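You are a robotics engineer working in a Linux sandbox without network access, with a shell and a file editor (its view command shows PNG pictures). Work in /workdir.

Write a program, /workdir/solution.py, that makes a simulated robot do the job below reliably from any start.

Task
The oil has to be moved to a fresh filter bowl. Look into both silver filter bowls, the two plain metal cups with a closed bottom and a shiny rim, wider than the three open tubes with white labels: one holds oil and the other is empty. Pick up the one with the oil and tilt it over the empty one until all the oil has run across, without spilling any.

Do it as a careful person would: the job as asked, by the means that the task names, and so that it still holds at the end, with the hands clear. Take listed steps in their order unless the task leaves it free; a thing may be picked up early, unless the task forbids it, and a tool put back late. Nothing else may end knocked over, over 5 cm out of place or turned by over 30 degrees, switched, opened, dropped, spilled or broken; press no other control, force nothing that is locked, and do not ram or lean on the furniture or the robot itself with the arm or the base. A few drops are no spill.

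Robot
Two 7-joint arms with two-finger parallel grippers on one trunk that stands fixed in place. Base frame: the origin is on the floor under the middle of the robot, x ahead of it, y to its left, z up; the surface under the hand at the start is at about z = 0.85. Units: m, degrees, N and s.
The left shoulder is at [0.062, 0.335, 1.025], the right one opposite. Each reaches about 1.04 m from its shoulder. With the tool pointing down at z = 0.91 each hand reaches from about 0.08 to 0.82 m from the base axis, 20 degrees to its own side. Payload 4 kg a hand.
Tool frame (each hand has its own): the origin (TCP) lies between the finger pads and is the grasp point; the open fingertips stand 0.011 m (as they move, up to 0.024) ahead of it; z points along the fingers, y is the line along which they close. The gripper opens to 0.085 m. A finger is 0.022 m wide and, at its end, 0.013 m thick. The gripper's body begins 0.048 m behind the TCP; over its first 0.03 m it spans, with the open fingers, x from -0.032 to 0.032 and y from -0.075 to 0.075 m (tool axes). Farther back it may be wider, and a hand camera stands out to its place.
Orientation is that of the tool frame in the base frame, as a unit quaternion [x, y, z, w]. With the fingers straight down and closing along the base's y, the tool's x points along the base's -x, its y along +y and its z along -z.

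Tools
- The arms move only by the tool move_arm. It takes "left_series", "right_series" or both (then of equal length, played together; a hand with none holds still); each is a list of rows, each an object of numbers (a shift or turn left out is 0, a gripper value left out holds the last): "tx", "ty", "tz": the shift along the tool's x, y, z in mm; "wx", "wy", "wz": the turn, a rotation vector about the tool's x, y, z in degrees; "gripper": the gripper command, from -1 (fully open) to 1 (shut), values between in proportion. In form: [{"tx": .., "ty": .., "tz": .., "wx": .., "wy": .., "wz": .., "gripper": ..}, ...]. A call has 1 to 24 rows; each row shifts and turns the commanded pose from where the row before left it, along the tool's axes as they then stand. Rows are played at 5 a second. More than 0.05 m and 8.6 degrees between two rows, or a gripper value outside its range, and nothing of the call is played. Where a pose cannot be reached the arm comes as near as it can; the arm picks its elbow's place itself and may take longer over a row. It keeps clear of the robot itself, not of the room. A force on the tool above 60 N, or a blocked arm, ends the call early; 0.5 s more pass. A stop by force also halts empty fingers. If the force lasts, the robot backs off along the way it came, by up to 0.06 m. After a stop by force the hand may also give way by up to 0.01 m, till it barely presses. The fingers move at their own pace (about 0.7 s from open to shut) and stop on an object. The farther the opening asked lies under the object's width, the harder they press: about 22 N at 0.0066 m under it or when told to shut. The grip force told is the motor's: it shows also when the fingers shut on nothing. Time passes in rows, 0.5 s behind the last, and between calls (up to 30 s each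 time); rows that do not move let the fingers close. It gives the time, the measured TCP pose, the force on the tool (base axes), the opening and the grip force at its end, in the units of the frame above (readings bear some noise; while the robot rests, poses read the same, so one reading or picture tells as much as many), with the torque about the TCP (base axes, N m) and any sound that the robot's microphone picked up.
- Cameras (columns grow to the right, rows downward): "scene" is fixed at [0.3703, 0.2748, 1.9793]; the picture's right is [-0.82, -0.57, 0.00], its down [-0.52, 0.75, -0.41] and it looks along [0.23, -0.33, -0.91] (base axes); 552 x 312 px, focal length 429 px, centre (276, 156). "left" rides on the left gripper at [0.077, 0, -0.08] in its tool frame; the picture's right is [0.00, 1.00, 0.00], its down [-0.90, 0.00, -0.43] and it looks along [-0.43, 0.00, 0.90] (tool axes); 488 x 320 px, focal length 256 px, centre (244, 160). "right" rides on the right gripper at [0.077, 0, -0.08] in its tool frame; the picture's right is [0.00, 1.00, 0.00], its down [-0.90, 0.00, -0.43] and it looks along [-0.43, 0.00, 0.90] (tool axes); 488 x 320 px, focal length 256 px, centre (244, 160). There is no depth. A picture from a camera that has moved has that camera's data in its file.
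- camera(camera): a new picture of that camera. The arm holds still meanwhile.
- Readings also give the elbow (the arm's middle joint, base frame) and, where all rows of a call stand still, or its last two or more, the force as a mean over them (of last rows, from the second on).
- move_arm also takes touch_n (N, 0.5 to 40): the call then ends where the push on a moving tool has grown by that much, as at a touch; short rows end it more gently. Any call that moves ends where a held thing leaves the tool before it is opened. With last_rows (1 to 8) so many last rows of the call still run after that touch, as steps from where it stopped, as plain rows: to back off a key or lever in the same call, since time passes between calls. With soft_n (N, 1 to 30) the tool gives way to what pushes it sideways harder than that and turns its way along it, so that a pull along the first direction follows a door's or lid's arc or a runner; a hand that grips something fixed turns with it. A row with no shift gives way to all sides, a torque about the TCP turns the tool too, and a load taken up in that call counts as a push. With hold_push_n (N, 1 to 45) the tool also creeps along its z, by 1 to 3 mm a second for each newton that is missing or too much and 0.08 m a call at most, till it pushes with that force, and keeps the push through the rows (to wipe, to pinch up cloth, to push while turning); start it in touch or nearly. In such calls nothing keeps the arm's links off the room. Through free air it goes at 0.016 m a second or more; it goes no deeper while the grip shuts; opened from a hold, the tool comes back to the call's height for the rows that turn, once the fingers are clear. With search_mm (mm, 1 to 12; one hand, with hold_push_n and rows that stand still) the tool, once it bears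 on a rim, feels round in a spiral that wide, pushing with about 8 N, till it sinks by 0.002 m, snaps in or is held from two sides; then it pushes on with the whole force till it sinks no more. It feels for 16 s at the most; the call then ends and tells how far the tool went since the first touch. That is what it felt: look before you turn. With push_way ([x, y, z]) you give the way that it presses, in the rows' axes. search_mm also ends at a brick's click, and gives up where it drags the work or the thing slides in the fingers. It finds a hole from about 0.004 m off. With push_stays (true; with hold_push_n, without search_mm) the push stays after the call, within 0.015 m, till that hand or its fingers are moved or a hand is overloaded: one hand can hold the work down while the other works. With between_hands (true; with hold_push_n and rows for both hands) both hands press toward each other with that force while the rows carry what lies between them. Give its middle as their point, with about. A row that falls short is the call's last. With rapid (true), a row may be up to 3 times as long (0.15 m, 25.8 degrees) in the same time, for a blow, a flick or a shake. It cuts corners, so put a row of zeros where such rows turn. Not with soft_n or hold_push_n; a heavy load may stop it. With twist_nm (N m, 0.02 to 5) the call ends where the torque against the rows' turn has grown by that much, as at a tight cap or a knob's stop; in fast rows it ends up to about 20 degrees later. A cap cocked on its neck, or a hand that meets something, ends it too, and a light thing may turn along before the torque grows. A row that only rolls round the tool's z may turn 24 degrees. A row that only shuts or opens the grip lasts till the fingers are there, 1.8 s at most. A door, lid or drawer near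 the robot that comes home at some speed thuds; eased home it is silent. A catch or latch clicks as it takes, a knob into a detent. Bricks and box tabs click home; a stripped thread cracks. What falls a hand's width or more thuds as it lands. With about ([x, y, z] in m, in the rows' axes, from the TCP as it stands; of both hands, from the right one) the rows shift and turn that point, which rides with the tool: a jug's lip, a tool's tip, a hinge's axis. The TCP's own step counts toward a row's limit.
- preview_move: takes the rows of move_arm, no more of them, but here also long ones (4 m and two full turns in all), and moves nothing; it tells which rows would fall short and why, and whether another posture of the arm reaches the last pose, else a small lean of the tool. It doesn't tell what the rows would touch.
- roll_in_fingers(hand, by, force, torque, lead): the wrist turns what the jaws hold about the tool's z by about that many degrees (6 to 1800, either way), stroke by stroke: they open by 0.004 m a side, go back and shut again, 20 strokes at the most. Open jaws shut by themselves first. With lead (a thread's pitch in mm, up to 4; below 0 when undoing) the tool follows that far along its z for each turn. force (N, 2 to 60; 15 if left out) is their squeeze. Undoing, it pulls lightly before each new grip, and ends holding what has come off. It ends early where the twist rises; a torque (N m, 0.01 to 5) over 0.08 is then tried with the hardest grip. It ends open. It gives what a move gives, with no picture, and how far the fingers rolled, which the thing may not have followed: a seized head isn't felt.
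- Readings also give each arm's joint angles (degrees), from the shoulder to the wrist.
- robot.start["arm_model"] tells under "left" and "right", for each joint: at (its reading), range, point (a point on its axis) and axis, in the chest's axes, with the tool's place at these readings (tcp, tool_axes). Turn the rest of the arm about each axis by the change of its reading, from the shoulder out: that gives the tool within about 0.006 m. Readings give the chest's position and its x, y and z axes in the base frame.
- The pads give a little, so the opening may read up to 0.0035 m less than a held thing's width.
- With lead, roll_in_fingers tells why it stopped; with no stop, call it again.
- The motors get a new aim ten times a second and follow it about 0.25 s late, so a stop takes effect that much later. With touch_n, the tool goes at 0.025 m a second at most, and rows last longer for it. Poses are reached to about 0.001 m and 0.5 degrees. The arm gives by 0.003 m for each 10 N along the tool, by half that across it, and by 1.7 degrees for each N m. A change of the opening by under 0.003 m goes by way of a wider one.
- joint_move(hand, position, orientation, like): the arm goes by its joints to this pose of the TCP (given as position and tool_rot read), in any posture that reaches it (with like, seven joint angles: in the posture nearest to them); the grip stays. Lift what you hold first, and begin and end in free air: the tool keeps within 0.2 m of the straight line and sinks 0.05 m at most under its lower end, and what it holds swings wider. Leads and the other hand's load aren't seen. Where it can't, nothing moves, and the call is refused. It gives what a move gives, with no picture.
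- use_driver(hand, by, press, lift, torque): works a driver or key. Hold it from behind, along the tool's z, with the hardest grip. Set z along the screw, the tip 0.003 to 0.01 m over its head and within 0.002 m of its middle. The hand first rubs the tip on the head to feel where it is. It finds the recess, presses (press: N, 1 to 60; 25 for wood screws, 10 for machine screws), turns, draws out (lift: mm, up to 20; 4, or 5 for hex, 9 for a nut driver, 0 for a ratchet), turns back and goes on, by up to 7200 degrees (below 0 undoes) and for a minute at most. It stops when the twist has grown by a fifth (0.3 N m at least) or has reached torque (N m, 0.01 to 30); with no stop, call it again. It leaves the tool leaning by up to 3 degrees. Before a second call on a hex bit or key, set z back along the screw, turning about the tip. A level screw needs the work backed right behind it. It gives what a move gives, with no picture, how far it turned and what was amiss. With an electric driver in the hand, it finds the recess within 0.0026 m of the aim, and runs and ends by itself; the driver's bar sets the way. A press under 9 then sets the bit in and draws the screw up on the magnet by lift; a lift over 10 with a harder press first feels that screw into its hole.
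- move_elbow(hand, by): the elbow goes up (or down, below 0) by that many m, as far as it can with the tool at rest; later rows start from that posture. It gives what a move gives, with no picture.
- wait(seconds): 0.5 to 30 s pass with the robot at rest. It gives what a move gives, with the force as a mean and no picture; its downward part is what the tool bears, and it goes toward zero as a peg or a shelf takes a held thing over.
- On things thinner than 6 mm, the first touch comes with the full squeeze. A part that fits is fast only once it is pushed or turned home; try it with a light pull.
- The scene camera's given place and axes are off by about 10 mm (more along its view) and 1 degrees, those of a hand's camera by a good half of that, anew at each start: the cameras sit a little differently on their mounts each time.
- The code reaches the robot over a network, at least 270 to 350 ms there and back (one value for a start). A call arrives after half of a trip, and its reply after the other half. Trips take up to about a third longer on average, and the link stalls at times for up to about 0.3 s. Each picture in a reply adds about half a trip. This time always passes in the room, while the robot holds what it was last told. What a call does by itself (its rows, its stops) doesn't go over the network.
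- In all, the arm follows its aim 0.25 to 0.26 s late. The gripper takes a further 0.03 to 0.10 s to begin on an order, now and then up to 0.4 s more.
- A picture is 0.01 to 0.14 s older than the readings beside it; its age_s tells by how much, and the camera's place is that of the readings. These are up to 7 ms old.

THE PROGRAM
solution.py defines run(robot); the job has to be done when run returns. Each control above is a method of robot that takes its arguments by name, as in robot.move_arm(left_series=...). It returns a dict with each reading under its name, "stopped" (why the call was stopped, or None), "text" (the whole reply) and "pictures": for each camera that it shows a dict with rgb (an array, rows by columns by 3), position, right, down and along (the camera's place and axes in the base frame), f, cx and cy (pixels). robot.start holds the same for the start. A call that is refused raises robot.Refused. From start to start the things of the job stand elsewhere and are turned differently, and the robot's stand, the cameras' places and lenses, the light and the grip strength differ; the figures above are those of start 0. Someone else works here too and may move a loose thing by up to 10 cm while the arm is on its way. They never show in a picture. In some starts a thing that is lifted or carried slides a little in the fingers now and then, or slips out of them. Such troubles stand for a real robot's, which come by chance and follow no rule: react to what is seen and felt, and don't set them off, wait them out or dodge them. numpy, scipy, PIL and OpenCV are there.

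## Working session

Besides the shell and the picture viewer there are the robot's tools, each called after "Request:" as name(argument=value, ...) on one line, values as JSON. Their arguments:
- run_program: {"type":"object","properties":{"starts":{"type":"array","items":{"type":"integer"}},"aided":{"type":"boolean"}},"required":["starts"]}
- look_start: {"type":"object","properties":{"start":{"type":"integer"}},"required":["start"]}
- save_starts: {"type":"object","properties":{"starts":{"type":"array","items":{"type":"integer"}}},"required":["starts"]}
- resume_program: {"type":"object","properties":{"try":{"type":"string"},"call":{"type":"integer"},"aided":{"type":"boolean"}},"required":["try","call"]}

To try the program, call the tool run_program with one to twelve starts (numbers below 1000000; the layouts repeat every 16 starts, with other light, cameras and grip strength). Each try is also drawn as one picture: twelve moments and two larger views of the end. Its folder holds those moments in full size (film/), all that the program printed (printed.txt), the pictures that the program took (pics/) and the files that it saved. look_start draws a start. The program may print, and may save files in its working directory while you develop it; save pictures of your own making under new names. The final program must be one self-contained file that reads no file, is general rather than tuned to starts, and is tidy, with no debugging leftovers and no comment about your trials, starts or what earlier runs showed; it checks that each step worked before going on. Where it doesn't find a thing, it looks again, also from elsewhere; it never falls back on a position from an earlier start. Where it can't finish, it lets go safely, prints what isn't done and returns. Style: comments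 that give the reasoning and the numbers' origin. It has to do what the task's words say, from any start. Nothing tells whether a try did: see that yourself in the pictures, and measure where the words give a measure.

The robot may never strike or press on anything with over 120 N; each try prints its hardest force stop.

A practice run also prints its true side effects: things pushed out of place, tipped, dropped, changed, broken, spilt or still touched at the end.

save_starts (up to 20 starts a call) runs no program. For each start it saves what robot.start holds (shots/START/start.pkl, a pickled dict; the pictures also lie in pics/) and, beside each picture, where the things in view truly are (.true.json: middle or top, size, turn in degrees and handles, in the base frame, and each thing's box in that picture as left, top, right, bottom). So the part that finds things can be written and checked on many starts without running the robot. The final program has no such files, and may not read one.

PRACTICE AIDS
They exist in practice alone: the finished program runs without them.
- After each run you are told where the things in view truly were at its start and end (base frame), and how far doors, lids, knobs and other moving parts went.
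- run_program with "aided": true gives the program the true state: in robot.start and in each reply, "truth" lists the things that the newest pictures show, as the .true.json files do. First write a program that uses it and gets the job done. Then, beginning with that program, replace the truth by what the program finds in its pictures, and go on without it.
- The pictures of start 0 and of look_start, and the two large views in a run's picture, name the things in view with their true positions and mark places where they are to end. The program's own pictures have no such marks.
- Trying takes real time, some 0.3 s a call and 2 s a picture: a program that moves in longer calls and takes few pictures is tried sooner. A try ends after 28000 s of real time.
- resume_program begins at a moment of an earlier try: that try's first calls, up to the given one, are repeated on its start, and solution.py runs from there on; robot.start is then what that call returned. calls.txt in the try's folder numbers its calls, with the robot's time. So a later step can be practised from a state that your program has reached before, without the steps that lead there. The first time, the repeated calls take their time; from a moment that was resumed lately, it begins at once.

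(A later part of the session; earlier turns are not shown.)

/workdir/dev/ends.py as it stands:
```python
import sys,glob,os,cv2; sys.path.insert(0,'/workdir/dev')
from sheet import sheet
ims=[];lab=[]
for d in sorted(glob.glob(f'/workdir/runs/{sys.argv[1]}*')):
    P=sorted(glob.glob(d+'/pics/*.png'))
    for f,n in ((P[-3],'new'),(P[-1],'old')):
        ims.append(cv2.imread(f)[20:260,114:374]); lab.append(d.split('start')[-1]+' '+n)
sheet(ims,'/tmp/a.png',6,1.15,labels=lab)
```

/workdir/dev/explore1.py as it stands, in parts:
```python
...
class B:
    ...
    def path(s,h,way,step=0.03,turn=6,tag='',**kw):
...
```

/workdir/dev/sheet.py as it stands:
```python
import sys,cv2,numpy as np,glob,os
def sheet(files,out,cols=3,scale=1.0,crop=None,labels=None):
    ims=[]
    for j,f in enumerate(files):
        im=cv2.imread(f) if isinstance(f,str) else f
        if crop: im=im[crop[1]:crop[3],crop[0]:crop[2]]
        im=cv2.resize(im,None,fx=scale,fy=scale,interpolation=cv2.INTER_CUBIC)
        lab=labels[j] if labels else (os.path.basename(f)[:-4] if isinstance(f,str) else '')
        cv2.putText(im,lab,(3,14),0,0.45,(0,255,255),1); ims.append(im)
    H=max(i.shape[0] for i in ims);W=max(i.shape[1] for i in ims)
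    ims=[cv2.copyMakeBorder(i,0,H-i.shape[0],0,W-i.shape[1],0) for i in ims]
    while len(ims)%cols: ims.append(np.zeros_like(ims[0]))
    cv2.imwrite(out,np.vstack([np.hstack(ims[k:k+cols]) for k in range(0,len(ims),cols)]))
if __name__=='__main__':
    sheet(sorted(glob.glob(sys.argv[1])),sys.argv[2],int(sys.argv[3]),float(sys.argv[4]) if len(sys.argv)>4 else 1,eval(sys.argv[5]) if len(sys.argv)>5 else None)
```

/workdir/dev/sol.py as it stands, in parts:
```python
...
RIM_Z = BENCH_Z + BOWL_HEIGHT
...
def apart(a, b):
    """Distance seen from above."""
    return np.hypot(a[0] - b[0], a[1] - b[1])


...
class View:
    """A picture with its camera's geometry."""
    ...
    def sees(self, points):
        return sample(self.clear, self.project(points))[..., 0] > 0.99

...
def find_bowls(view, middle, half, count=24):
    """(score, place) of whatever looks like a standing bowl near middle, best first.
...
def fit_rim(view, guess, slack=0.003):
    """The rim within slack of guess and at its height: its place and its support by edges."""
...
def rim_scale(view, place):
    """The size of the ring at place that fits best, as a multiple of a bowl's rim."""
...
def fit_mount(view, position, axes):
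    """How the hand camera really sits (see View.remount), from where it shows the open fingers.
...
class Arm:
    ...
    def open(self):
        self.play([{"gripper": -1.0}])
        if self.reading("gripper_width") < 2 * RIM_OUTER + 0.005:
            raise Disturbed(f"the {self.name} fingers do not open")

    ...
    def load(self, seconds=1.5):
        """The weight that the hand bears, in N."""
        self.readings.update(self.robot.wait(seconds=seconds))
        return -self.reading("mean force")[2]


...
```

View /tmp/a.png

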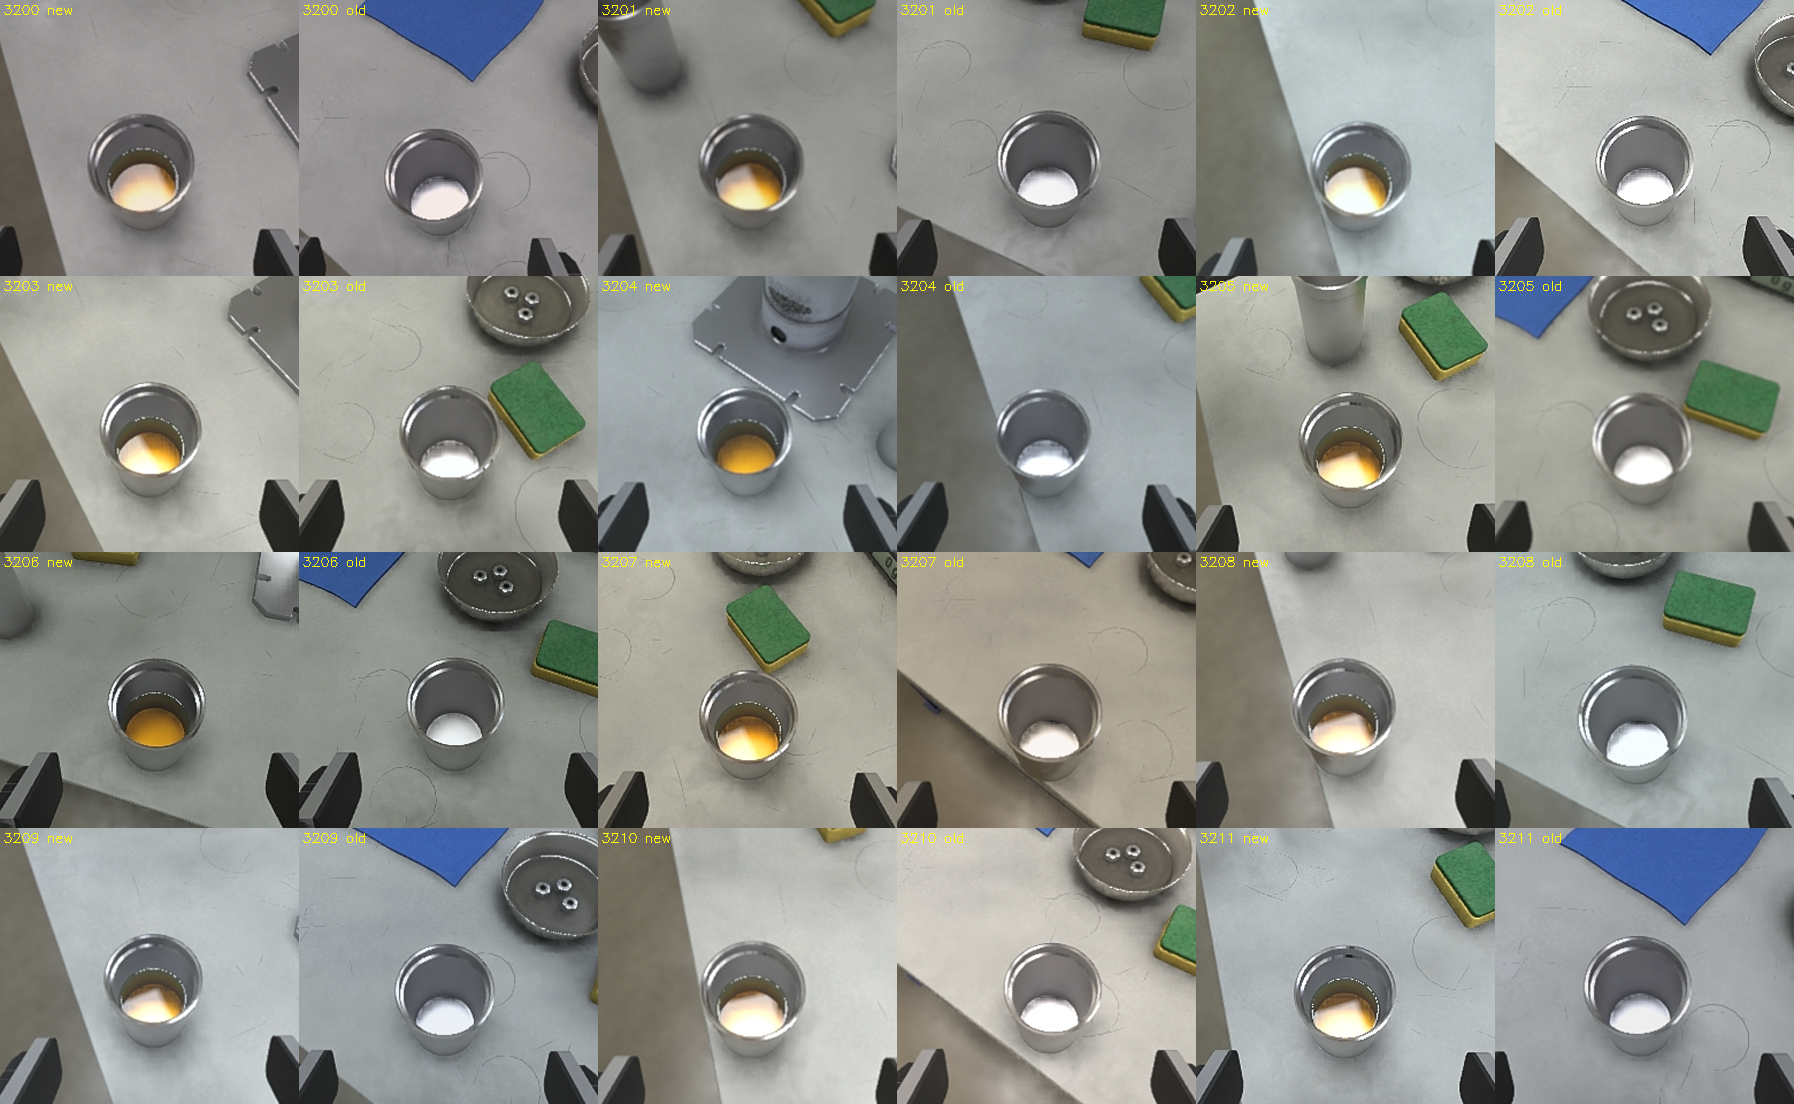

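Request:
run_program(starts=[3212,3213,3214,3215,481132,640013,777774,912351,250004,333333,555559,868681])

```text
start 3212: the program ran to its end; ended at 198 s after 80 calls; force stops 0; side effects: none; picture: runs/018_start3212/film.png
truly, at the start (base frame, m): filter bowl middle [0.691, 0.122, 0.91], turned 135.0 degrees; filter bowl middle [0.431, -0.159, 0.91], turned 29.0 degrees
truly, at the end (base frame, m): filter bowl middle [0.692, 0.123, 0.91], turned 135.0 degrees; filter bowl middle [0.431, -0.159, 0.91], turned 29.0 degrees; metal sleeve middle [0.534, -0.442, 0.905], turned -123.0 degrees
truly, parts that move: sander trigger turns from 0 (shut) to 6 (open) degrees: -0 at the start, -0 to -0 on the way, -0 at the end
poured 2.0 N of oil
done: the oil is in the fresh bowl, and the emptied bowl is back on the bench

start 3213: the program ran to its end; ended at 159 s after 69 calls; force stops 0; side effects: none; picture: runs/018_start3213/film.png
truly, at the start (base frame, m): filter bowl middle [0.702, 0.048, 0.91], turned 166.0 degrees; filter bowl middle [0.61, -0.122, 0.91], turned -104.0 degrees
truly, at the end (base frame, m): filter bowl middle [0.703, 0.048, 0.91], turned 165.0 degrees; filter bowl middle [0.61, -0.122, 0.91], turned -104.0 degrees; filter housing middle [0.792, -0.346, 0.995], turned -131.0 degrees; metal sleeve middle [0.605, -0.442, 0.905], turned -123.0 degrees
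truly, parts that move: tare key slides from 0 (shut) to 2 (open) mm: -0 at the start, -0 to -0 on the way, -0 at the end
poured 1.6 N of oil
done: the oil is in the fresh bowl, and the emptied bowl is back on the bench

start 3214: the program ran to its end; ended at 330 s after 146 calls; force stops 0; side effects: none; picture: runs/018_start3214/film.png
truly, at the start (base frame, m): filter bowl middle [0.996, 0.057, 0.91], turned -44.0 degrees; filter bowl middle [0.564, -0.192, 0.91], turned 155.0 degrees
truly, at the end (base frame, m): filter bowl middle [1.0, 0.054, 0.91], turned -42.0 degrees; filter bowl middle [0.564, -0.192, 0.91], turned 155.0 degrees; sponge middle [1.013, -0.104, 0.866]; metal sleeve middle [0.64, -0.477, 0.905], turned -123.0 degrees
truly, parts that move: tare key slides from 0 (shut) to 2 (open) mm: -0 at the start, -0 to -0 on the way, -0 at the end; ultrasonic bath power button slides from 0 (shut) to 2 (open) mm: -0 at the start, -0 to -0 on the way, -0 at the end; ultrasonic bath timer knob turns from 0 (shut) to 270 (open) degrees: 0 at the start, 0 to 0 on the way, 0 at the end
looking again: the bowl to be filled is not where it was
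gripping anew: the bowl has slid by 0.021 m
poured 1.9 N of oil
gripping anew: the bowl has slid by 0.012 m
done: the oil is in the fresh bowl, and the emptied bowl is back on the bench

start 3215: the program ran to its end; ended at 313 s after 139 calls; force stops 0; side effects: none; picture: runs/018_start3215/film.png
truly, at the start (base frame, m): filter bowl middle [0.933, 0.193, 0.91], turned -151.0 degrees; filter bowl middle [0.501, -0.107, 0.91], turned -66.0 degrees
truly, at the end (base frame, m): filter bowl middle [0.934, 0.193, 0.91], turned -138.0 degrees; filter bowl middle [0.501, -0.107, 0.91], turned -66.0 degrees; nut middle [1.007, 0.04, 0.868], turned -95.0 degrees; sponge middle [0.885, -0.008, 0.866]; nut middle [1.034, 0.067, 0.868], turned -135.0 degrees; steel parts dish middle [1.027, 0.048, 0.871], turned -135.0 degrees; nut middle [1.034, 0.039, 0.868], turned -115.0 degrees; metal sleeve middle [0.534, -0.442, 0.905], turned -123.0 degrees; filter housing middle [0.721, -0.346, 0.995], turned -131.0 degrees
truly, parts that move: sander trigger turns from 0 (shut) to 6 (open) degrees: -0 at the start, -0 to -0 on the way, -0 at the end; ultrasonic bath power button slides from 0 (shut) to 2 (open) mm: -0 at the start, -0 to -0 on the way, -0 at the end; ultrasonic bath timer knob turns from 0 (shut) to 270 (open) degrees: 0 at the start, 0 to 0 on the way, 0 at the end; tare key slides from 0 (shut) to 2 (open) mm: -0 at the start, -0 to -0 on the way, -0 at the end
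gripping anew: the bowl has slid by 0.019 m
gripping anew: the bowl has slid by 0.029 m
gripping anew: the bowl has slid by 0.028 m
looking again: something is in the bowl's way: stopped in row 4 (left hand): the force on the tool changed by as much as was asked; the commanded pose now lies on the row's line, as far along as the tool got
poured 1.9 N of oil
done: the oil is in the fresh bowl, and the emptied bowl is back on the bench

start 481132: the program ran to its end; ended at 189 s after 80 calls; force stops 0; side effects: none; picture: runs/018_start481132/film.png
truly, at the start (base frame, m): filter bowl middle [0.691, 0.122, 0.91], turned 135.0 degrees; filter bowl middle [0.431, -0.159, 0.91], turned 29.0 degrees
truly, at the end (base frame, m): filter bowl middle [0.691, 0.122, 0.91], turned 135.0 degrees; filter bowl middle [0.431, -0.159, 0.91], turned 29.0 degrees; metal sleeve middle [0.534, -0.442, 0.905], turned -123.0 degrees
truly, parts that move: sander trigger turns from 0 (shut) to 6 (open) degrees: -0 at the start, -0 to -0 on the way, -0 at the end
poured 1.6 N of oil
done: the oil is in the fresh bowl, and the emptied bowl is back on the bench

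start 640013: the program ran to its end; ended at 169 s after 70 calls; force stops 0; side effects: none; picture: runs/018_start640013/film.png
truly, at the start (base frame, m): filter bowl middle [0.702, 0.048, 0.91], turned 166.0 degrees; filter bowl middle [0.61, -0.122, 0.91], turned -104.0 degrees
truly, at the end (base frame, m): filter bowl middle [0.702, 0.045, 0.91], turned 157.0 degrees; filter bowl middle [0.61, -0.122, 0.91], turned -104.0 degrees; filter housing middle [0.792, -0.346, 0.995], turned -131.0 degrees; metal sleeve middle [0.605, -0.442, 0.905], turned -123.0 degrees
truly, parts that move: tare key slides from 0 (shut) to 2 (open) mm: -0 at the start, -0 to -0 on the way, -0 at the end
poured 1.6 N of oil
done: the oil is in the fresh bowl, and the emptied bowl is back on the bench

start 777774: the program ran to its end; ended at 320 s after 152 calls; force stops 0; side effects: none; picture: runs/018_start777774/film.png
truly, at the start (base frame, m): filter bowl middle [0.996, 0.057, 0.91], turned -44.0 degrees; filter bowl middle [0.564, -0.192, 0.91], turned 155.0 degrees
truly, at the end (base frame, m): filter bowl middle [0.995, 0.056, 0.91], turned -42.0 degrees; filter bowl middle [0.564, -0.192, 0.91], turned 155.0 degrees; metal sleeve middle [0.64, -0.477, 0.905], turned -123.0 degrees; sponge middle [1.013, -0.104, 0.866]
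truly, parts that move: tare key slides from 0 (shut) to 2 (open) mm: -0 at the start, -0 to -0 on the way, -0 at the end; ultrasonic bath power button slides from 0 (shut) to 2 (open) mm: -0 at the start, -0 to -0 on the way, -0 at the end; ultrasonic bath timer knob turns from 0 (shut) to 270 (open) degrees: 0 at the start, 0 to 0 on the way, 0 at the end
gripping anew: the bowl has slid by 0.022 m
gripping anew: the bowl has slid by 0.027 m
gripping anew: the bowl has slid by 0.028 m
gripping anew: the bowl has slid by 0.026 m
gripping anew: the bowl has slid by 0.026 m
poured 1.8 N of oil
gripping anew: the bowl has slid by 0.020 m
gripping anew: the bowl has slid by 0.015 m
done: the oil is in the fresh bowl, and the emptied bowl is back on the bench

start 912351: the program ran to its end; ended at 208 s after 87 calls; force stops 0; side effects: none; picture: runs/018_start912351/film.png
truly, at the start (base frame, m): filter bowl middle [0.933, 0.193, 0.91], turned -151.0 degrees; filter bowl middle [0.501, -0.107, 0.91], turned -66.0 degrees
truly, at the end (base frame, m): filter bowl middle [0.934, 0.192, 0.91], turned -151.0 degrees; filter bowl middle [0.501, -0.107, 0.91], turned -66.0 degrees; sponge middle [0.885, -0.008, 0.866]; nut middle [1.007, 0.04, 0.868], turned -95.0 degrees; nut middle [1.034, 0.067, 0.868], turned -135.0 degrees; steel parts dish middle [1.027, 0.048, 0.871], turned -135.0 degrees; nut middle [1.034, 0.039, 0.868], turned -115.0 degrees; metal sleeve middle [0.534, -0.442, 0.905], turned -123.0 degrees; filter housing middle [0.721, -0.346, 0.995], turned -131.0 degrees
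truly, parts that move: sander trigger turns from 0 (shut) to 6 (open) degrees: -0 at the start, -0 to -0 on the way, -0 at the end; ultrasonic bath power button slides from 0 (shut) to 2 (open) mm: -0 at the start, -0 to -0 on the way, -0 at the end; ultrasonic bath timer knob turns from 0 (shut) to 270 (open) degrees: 0 at the start, 0 to 0 on the way, 0 at the end; tare key slides from 0 (shut) to 2 (open) mm: -0 at the start, -0 to -0 on the way, -0 at the end
poured 1.5 N of oil
done: the oil is in the fresh bowl, and the emptied bowl is back on the bench

start 250004: the program ran to its end; ended at 197 s after 83 calls; force stops 0; side effects: none; picture: runs/018_start250004/film.png
truly, at the start (base frame, m): filter bowl middle [0.629, -0.073, 0.91], turned 138.0 degrees; filter bowl middle [0.559, -0.365, 0.91], turned -64.0 degrees
truly, at the end (base frame, m): filter bowl middle [0.629, -0.073, 0.91], turned 138.0 degrees; filter bowl middle [0.559, -0.365, 0.91], turned -64.0 degrees
truly, parts that move: tare key slides from 0 (shut) to 2 (open) mm: -0 at the start, -0 to -0 on the way, -0 at the end
poured 1.8 N of oil
done: the oil is in the fresh bowl, and the emptied bowl is back on the bench

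start 333333: the program ran to its end; ended at 184 s after 75 calls; force stops 0; side effects: none; picture: runs/018_start333333/film.png
truly, at the start (base frame, m): filter bowl middle [0.924, 0.091, 0.91], turned -133.0 degrees; filter bowl middle [0.775, 0.0, 0.91], turned 26.0 degrees
truly, at the end (base frame, m): filter bowl middle [0.925, 0.089, 0.91], turned -134.0 degrees; filter bowl middle [0.775, 0.0, 0.91], turned 26.0 degrees; sponge middle [0.977, -0.029, 0.866]; metal sleeve middle [0.583, -0.548, 0.905], turned -133.0 degrees; scouring pad middle [0.453, -0.601, 0.855]; nut middle [1.098, 0.019, 0.868], turned -95.0 degrees; metal sleeve middle [0.605, -0.442, 0.905], turned -123.0 degrees; nut middle [1.125, 0.046, 0.868], turned -135.0 degrees; steel parts dish middle [1.118, 0.028, 0.871], turned -135.0 degrees; nut middle [1.126, 0.018, 0.868], turned -115.0 degrees
truly, parts that move: tare key slides from 0 (shut) to 2 (open) mm: -0 at the start, -0 to -0 on the way, -0 at the end; ultrasonic bath power button slides from 0 (shut) to 2 (open) mm: -0 at the start, -0 to -0 on the way, -0 at the end
poured 2.0 N of oil
done: the oil is in the fresh bowl, and the emptied bowl is back on the bench

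start 555559: the program ran to its end; ended at 184 s after 77 calls; force stops 0; side effects: none; picture: runs/018_start555559/film.png
truly, at the start (base frame, m): filter bowl middle [0.856, 0.229, 0.91], turned -134.0 degrees; filter bowl middle [0.786, -0.084, 0.91], turned -11.0 degrees
truly, at the end (base frame, m): filter bowl middle [0.856, 0.229, 0.91], turned -134.0 degrees; filter bowl middle [0.786, -0.084, 0.91], turned -11.0 degrees; filter housing middle [0.757, -0.382, 0.995], turned -131.0 degrees; sponge middle [0.933, -0.056, 0.866]
truly, parts that move: tare key slides from 0 (shut) to 2 (open) mm: -0 at the start, -0 to -0 on the way, -0 at the end
poured 2.1 N of oil
done: the oil is in the fresh bowl, and the emptied bowl is back on the bench

start 868681: the program ran to its end; ended at 202 s after 82 calls; force stops 0; side effects: none; picture: runs/018_start868681/film.png
truly, at the start (base frame, m): filter bowl middle [0.918, 0.182, 0.91], turned -31.0 degrees; filter bowl middle [0.57, -0.116, 0.91], turned 22.0 degrees
truly, at the end (base frame, m): filter bowl middle [0.919, 0.182, 0.91], turned -31.0 degrees; filter bowl middle [0.57, -0.116, 0.91], turned 22.0 degrees; sponge middle [0.917, -0.04, 0.866]; nut middle [1.039, 0.008, 0.868], turned -95.0 degrees; nut middle [1.066, 0.035, 0.868], turned -135.0 degrees; steel parts dish middle [1.059, 0.016, 0.871], turned -135.0 degrees; filter housing middle [0.757, -0.382, 0.995], turned -131.0 degrees; nut middle [1.066, 0.007, 0.868], turned -115.0 degrees
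truly, parts that move: tare key slides from 0 (shut) to 2 (open) mm: -0 at the start, -0 to -0 on the way, -0 at the end
poured 1.9 N of oil
done: the oil is in the fresh bowl, and the emptied bowl is back on the bench
```

```bash
cd /workdir && python3 dev/ends.py 018_; ls runs/018_start3214/pics | grep png | head -50 | tr '\n' ' '; echo; ls runs/018_start3215/pics | grep png | head -60 | tr '\n' ' '; echo; sed -n 1,90p runs/018_start3215/calls.txt | tr '\n' ';' | cut -c1-2500
```

```text
000_left.png 000_right.png 000_scene.png 005_scene.png 009_left.png 012_left.png 014_right.png 017_right.png 021_right.png 022_left.png 026_left.png 031_left.png 032_right.png 035_left.png 036_right.png 039_left.png 040_right.png 043_left.png 044_right.png 046_left.png 048_right.png 049_right.png 050_left.png 053_left.png 056_left.png 059_left.png 061_left.png 065_left.png 070_right.png 073_right.png 075_left.png 078_left.png 081_right.png 082_left.png 085_left.png 090_left.png 091_right.png 093_left.png 094_right.png 097_left.png 099_left.png 104_left.png 106_left.png 107_right.png 110_left.png 111_right.png 113_left.png 114_right.png 117_left.png 118_right.png 
000_left.png 000_right.png 000_scene.png 005_scene.png 007_right.png 010_right.png 014_left.png 016_left.png 021_right.png 022_left.png 024_left.png 030_left.png 033_left.png 035_left.png 040_left.png 043_left.png 045_left.png 050_left.png 053_left.png 054_right.png 056_left.png 059_left.png 064_left.png 066_left.png 067_left.png 070_left.png 075_right.png 077_right.png 080_left.png 082_left.png 086_right.png 087_left.png 089_left.png 094_left.png 097_left.png 098_right.png 100_left.png 101_right.png 104_left.png 105_right.png 108_left.png 109_right.png 111_left.png 112_right.png 115_left.png 116_right.png 118_left.png 119_right.png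 123_left.png 125_left.png 128_left.png 130_left.png 133_left.png 135_left.png 139_left.png 141_left.png 144_left.png 146_left.png 148_left.png 151_left.png 
1 8.2 s joint_move;2 17.4 s joint_move;3 17.8 s camera;4 22.8 s move_arm;5 23.1 s camera;6 25.9 s move_arm;7 26.3 s camera;8 31.3 s move_arm;9 33.0 s move_elbow;10 33.4 s camera;11 36.4 s move_arm;12 36.8 s camera;13 40.7 s move_arm;14 42.2 s move_arm;15 42.5 s camera;16 43.9 s camera;17 47.4 s move_arm;18 47.7 s camera;19 51.7 s move_arm;20 54.4 s move_arm;21 56.4 s move_arm;22 56.7 s camera;23 60.1 s move_arm;24 60.4 s camera;25 63.6 s move_arm;26 64.0 s camera;27 66.0 s move_arm;28 67.9 s move_arm;29 69.9 s move_arm;30 70.2 s camera;31 73.3 s move_arm;32 73.6 s camera;33 76.2 s move_arm;34 76.5 s camera;35 79.1 s move_arm;36 81.0 s move_arm;37 83.0 s move_arm;38 83.3 s camera;39 86.3 s move_arm;40 86.7 s camera;41 87.9 s camera;42 90.7 s move_arm;43 91.0 s camera;44 93.5 s move_arm;45 93.8 s camera;46 95.9 s move_arm;47 97.8 s move_arm;48 99.8 s move_arm;49 100.2 s camera;50 102.8 s move_arm;51 103.1 s camera;52 104.3 s camera;53 108.2 s move_arm;54 108.5 s camera;55 111.0 s move_arm;56 115.3 s move_arm;57 116.7 s move_arm;58 117.0 s camera;59 119.7 s move_arm;60 120.1 s camera;61 124.9 s move_arm;62 125.2 s camera;63 128.7 s move_arm;64 129.0 s camera;65 132.7 s move_arm;66 134.2 s move_arm;67 134.6 s camera;68 135.3 s camera;69 138.5 s move_arm;70 138.9 s camera;71 142.6 s move_arm;72 145.3 s move_arm;73 148.0 s move_arm;74 148.4 s camera;75 152.4 s move_arm;76 152.8 s camera;77 154.1 s camera;78 159.7 s move_arm;79 160.0 s camera;80 161.8 s camera;81 167.6 s move_arm;82 168.0 s camera;83 169.0 s camera;84 174.6 s move_arm;85 175.0 s camera;86 176.6 s camera;87 179.5 s move_arm;88 179.9 s camera;89 181.6 s camera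;90 184.6 s move_arm;
```

View /tmp/a.png

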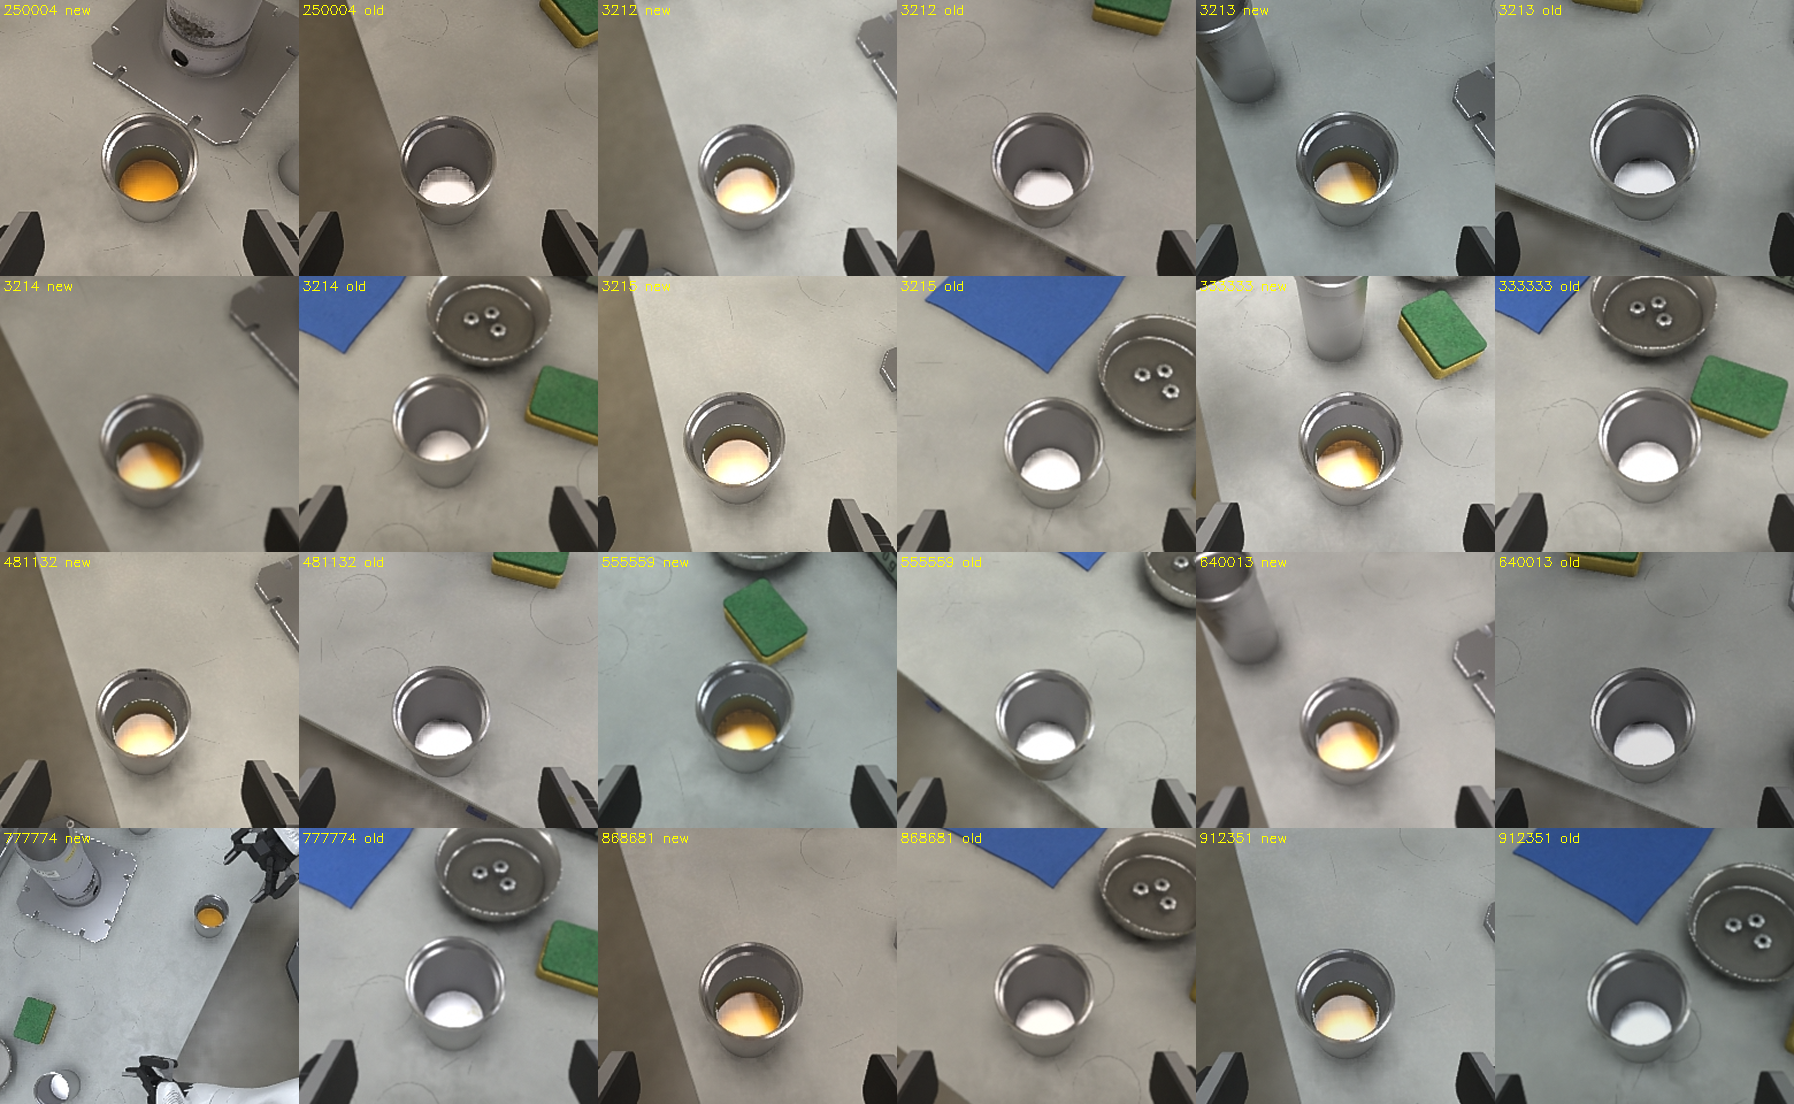

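```bash
cd /workdir && ls runs/018_start777774/pics | grep png | tail -9 | tr '\n' ' '; cat > /tmp/v.py <<'E'
import sys,glob,cv2,json; sys.path.insert(0,'/workdir/dev')
from sheet import sheet
from sol import *
def view(f):
    j=json.load(open(f[:-4]+'.json')); j['rgb']=cv2.imread(f)[...,::-1].copy(); return View(j)
F=[f'runs/018_start3214/pics/{n}.png' for n in ('040_right','044_right','048_right','049_right')]
P=sorted(glob.glob('runs/018_start777774/pics/*.png'))[-7:]
F+=[p for p in P if 'scene' not in p][-5:]
for f in F:
    v=view(f)
    for place in (np.array([0.564,-0.192,RIM_Z]),np.array([0.996,0.057,RIM_Z])):
        if not v.sees(place[None])[0]: continue
        out=[]
        for sc,g in find_bowls(v,place,0.13,8)[:4]:
            p,s=fit_rim(v,g,0.006); out.append((round(sc,2),((p-place)[:2]*1000).round().tolist(),round(s,2),round(rim_scale(v,p),2) if s>0.2 else None))
        print(f[-26:],place[:2],out)
sheet(F,'/tmp/a.png',3,1.2)
E
python3 /tmp/v.py
```

```text
164_left.png 166_left.png 168_left.png 173_right.png 175_right.png 177_left.png 178_scene.png 180_left.png 182_left.png art3214/pics/040_right.png [ 0.564 -0.192] [(0.68, [-7.0, -1.0], 0.39, np.float64(0.84)), (0.31, [147.0, 102.0], 0.18, None), (0.17, [142.0, -80.0], 0.14, None), (0.13, [153.0, -152.0], 0.11, None)]
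art3214/pics/044_right.png [ 0.564 -0.192] [(0.67, [-7.0, -1.0], 0.39, np.float64(0.92)), (0.41, [141.0, 105.0], 0.24, np.float64(0.9)), (0.39, [19.0, 89.0], 0.2, None), (0.18, [142.0, -80.0], 0.15, None)]
art3214/pics/048_right.png [ 0.564 -0.192] [(0.86, [174.0, 109.0], 0.58, np.float64(0.98)), (0.7, [-7.0, -1.0], 0.39, np.float64(0.84)), (0.3, [97.0, 101.0], 0.14, None), (0.19, [142.0, -80.0], 0.15, None)]
art3214/pics/049_right.png [ 0.564 -0.192] [(0.83, [174.0, 109.0], 0.58, np.float64(0.98)), (0.68, [-7.0, -1.0], 0.38, np.float64(0.84)), (0.46, [2.0, 73.0], 0.23, np.float64(0.96)), (0.2, [142.0, -80.0], 0.15, None)]
t777774/pics/173_right.png [ 0.564 -0.192] [(1.01, [0.0, 2.0], 0.55, np.float64(0.96)), (0.26, [147.0, -80.0], 0.18, None), (0.19, [-160.0, 1.0], 0.13, None), (0.13, [153.0, -148.0], 0.11, None)]
t777774/pics/175_right.png [ 0.564 -0.192] [(0.99, [1.0, 5.0], 0.51, np.float64(1.02)), (0.25, [-31.0, -164.0], 0.13, None), (0.24, [84.0, -133.0], 0.18, None), (0.24, [139.0, -70.0], 0.15, None)]
rt777774/pics/177_left.png [0.996 0.057] [(0.57, [-4.0, -9.0], 0.33, np.float64(0.82)), (0.38, [-33.0, -126.0], 0.26, np.float64(1.14)), (0.38, [82.0, -66.0], 0.2, None)]
rt777774/pics/180_left.png [0.996 0.057] [(0.64, [-4.0, -9.0], 0.36, np.float64(0.94)), (0.39, [-34.0, -128.0], 0.26, np.float64(1.14)), (0.38, [82.0, -107.0], 0.23, np.float64(1.2))]
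rt777774/pics/182_left.png [0.996 0.057] [(0.81, [-2.0, -9.0], 0.47, np.float64(1.0)), (0.46, [81.0, -62.0], 0.28, np.float64(1.14)), (0.44, [-10.0, -112.0], 0.24, np.float64(1.02)), (0.27, [-19.0, 140.0], 0.12, None)]
```

View /tmp/a.png

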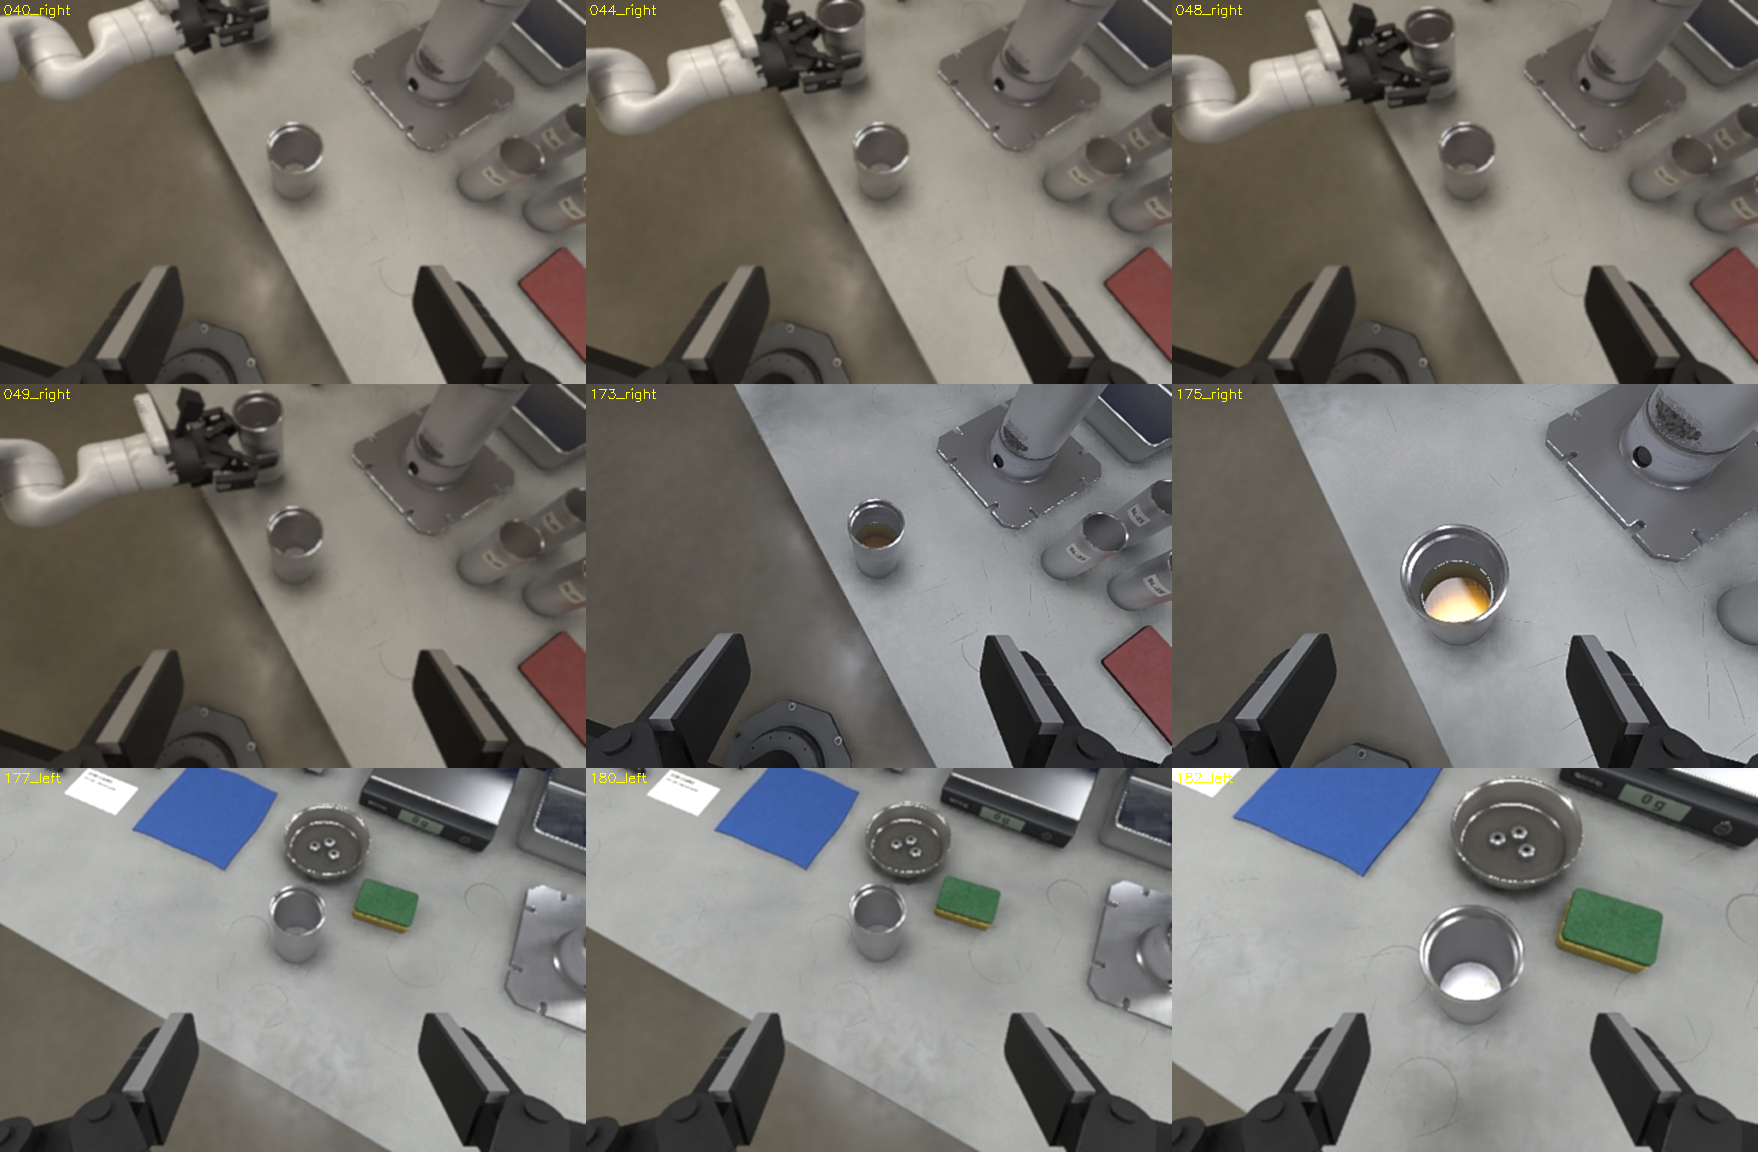

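```bash
cd /workdir && cat > dev/spotset.py <<'E'
# far and close hand pictures of all runs, with mount and the true things
import sys,glob,json,pickle,os; sys.path.insert(0,'/workdir/dev')
from sol import *
M=np.array([[0,1,0],[-0.9026,0,-0.4305],[-0.4305,0,0.9026]])
T={}
for f in glob.glob('shots/*/pics/*.true.json')+glob.glob('shots/*/*.true.json'):
    k=int(f.split('/')[1])%16; j=json.load(open(f)); j=j if isinstance(j,list) else j.get('things',j.get('truth'))
    for x in j:
        if x['name'] in('filter bowl','metal sleeve'):
            c=np.array(x.get('centre',x.get('middle')))
            if all(apart(c,o)>0.01 for _,o in T.setdefault(k,[])): T[k].append((x['name'],c))
for d in glob.glob('runs/01[234]*'):
    k=int(d.split('start')[1])%16
    for n,kk,r,t in pickle.load(open(d+'/log.pkl','rb')):
        for x in r.get('truth',[]):
            if x['name']=='metal sleeve':
                c=np.array(x['centre'])
                if all(apart(c,o)>0.01 for _,o in T[k]): T[k].append((x['name'],c))
print({k:[n[0] for n,_ in v] for k,v in sorted(T.items())})
out=[]
for d in sorted(glob.glob('runs/01[2-8]*')):
    k=int(d.split('start')[1])%16
    for h in('left','right'):
        fe=[];mount=np.zeros(4);seen=[]
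        for f in sorted(glob.glob(f'{d}/pics/*_{h}.png'))[1:]:
            j=json.load(open(f[:-4]+'.json')); o=np.array(j['position'])
            if o[2]<1.14 or j['along'][2]>-0.9: continue
            if sum(np.linalg.norm(o-s)<0.03 for s in seen)>=2: continue
            seen.append(o)
            axes=np.array([j['right'],j['down'],j['along']]).T@M; p=o-axes@[0.077,0,-0.08]
            if len(fe)<2:
                v=View(dict(j,rgb=cv2.imread(f)[...,::-1].copy())); fe.append(v.edges); v.edges=np.mean(fe,0); mount,_=fit_mount(v,p,axes)
            out.append(dict(f=f,j=j,p=p,axes=axes,mount=mount,things=T[k],far=o[2]>1.25))
pickle.dump(out,open('dev/spotset.pkl','wb')); print(len(out),sum(o['far'] for o in out))
E
ls shots/0 shots/0/pics; OMP_NUM_THREADS=1 python3 dev/spotset.py
```

```text
shots/0:
pics
start.pkl

shots/0/pics:
000_left.json
000_left.png
000_left.true.json
000_right.json
000_right.png
000_right.true.json
000_scene.json
000_scene.png
000_scene.true.json
{0: ['f', 'f', 'm', 'm', 'm'], 1: ['f', 'f', 'm', 'm', 'm'], 2: ['f', 'f', 'm', 'm', 'm'], 3: ['f', 'f', 'm', 'm', 'm'], 4: ['f', 'f', 'm', 'm', 'm'], 5: ['f', 'f', 'm', 'm'], 6: ['f', 'f', 'm', 'm'], 7: ['f', 'f', 'm', 'm', 'm'], 8: ['f', 'f', 'm', 'm', 'm'], 9: ['f', 'f', 'm', 'm', 'm'], 10: ['f', 'f', 'm', 'm', 'm'], 11: ['f', 'f', 'm', 'm', 'm'], 12: ['f', 'f', 'm', 'm', 'm'], 13: ['f', 'f', 'm', 'm', 'm'], 14: ['f', 'f', 'm', 'm', 'm'], 15: ['f', 'f', 'm', 'm', 'm']}
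696 349
```

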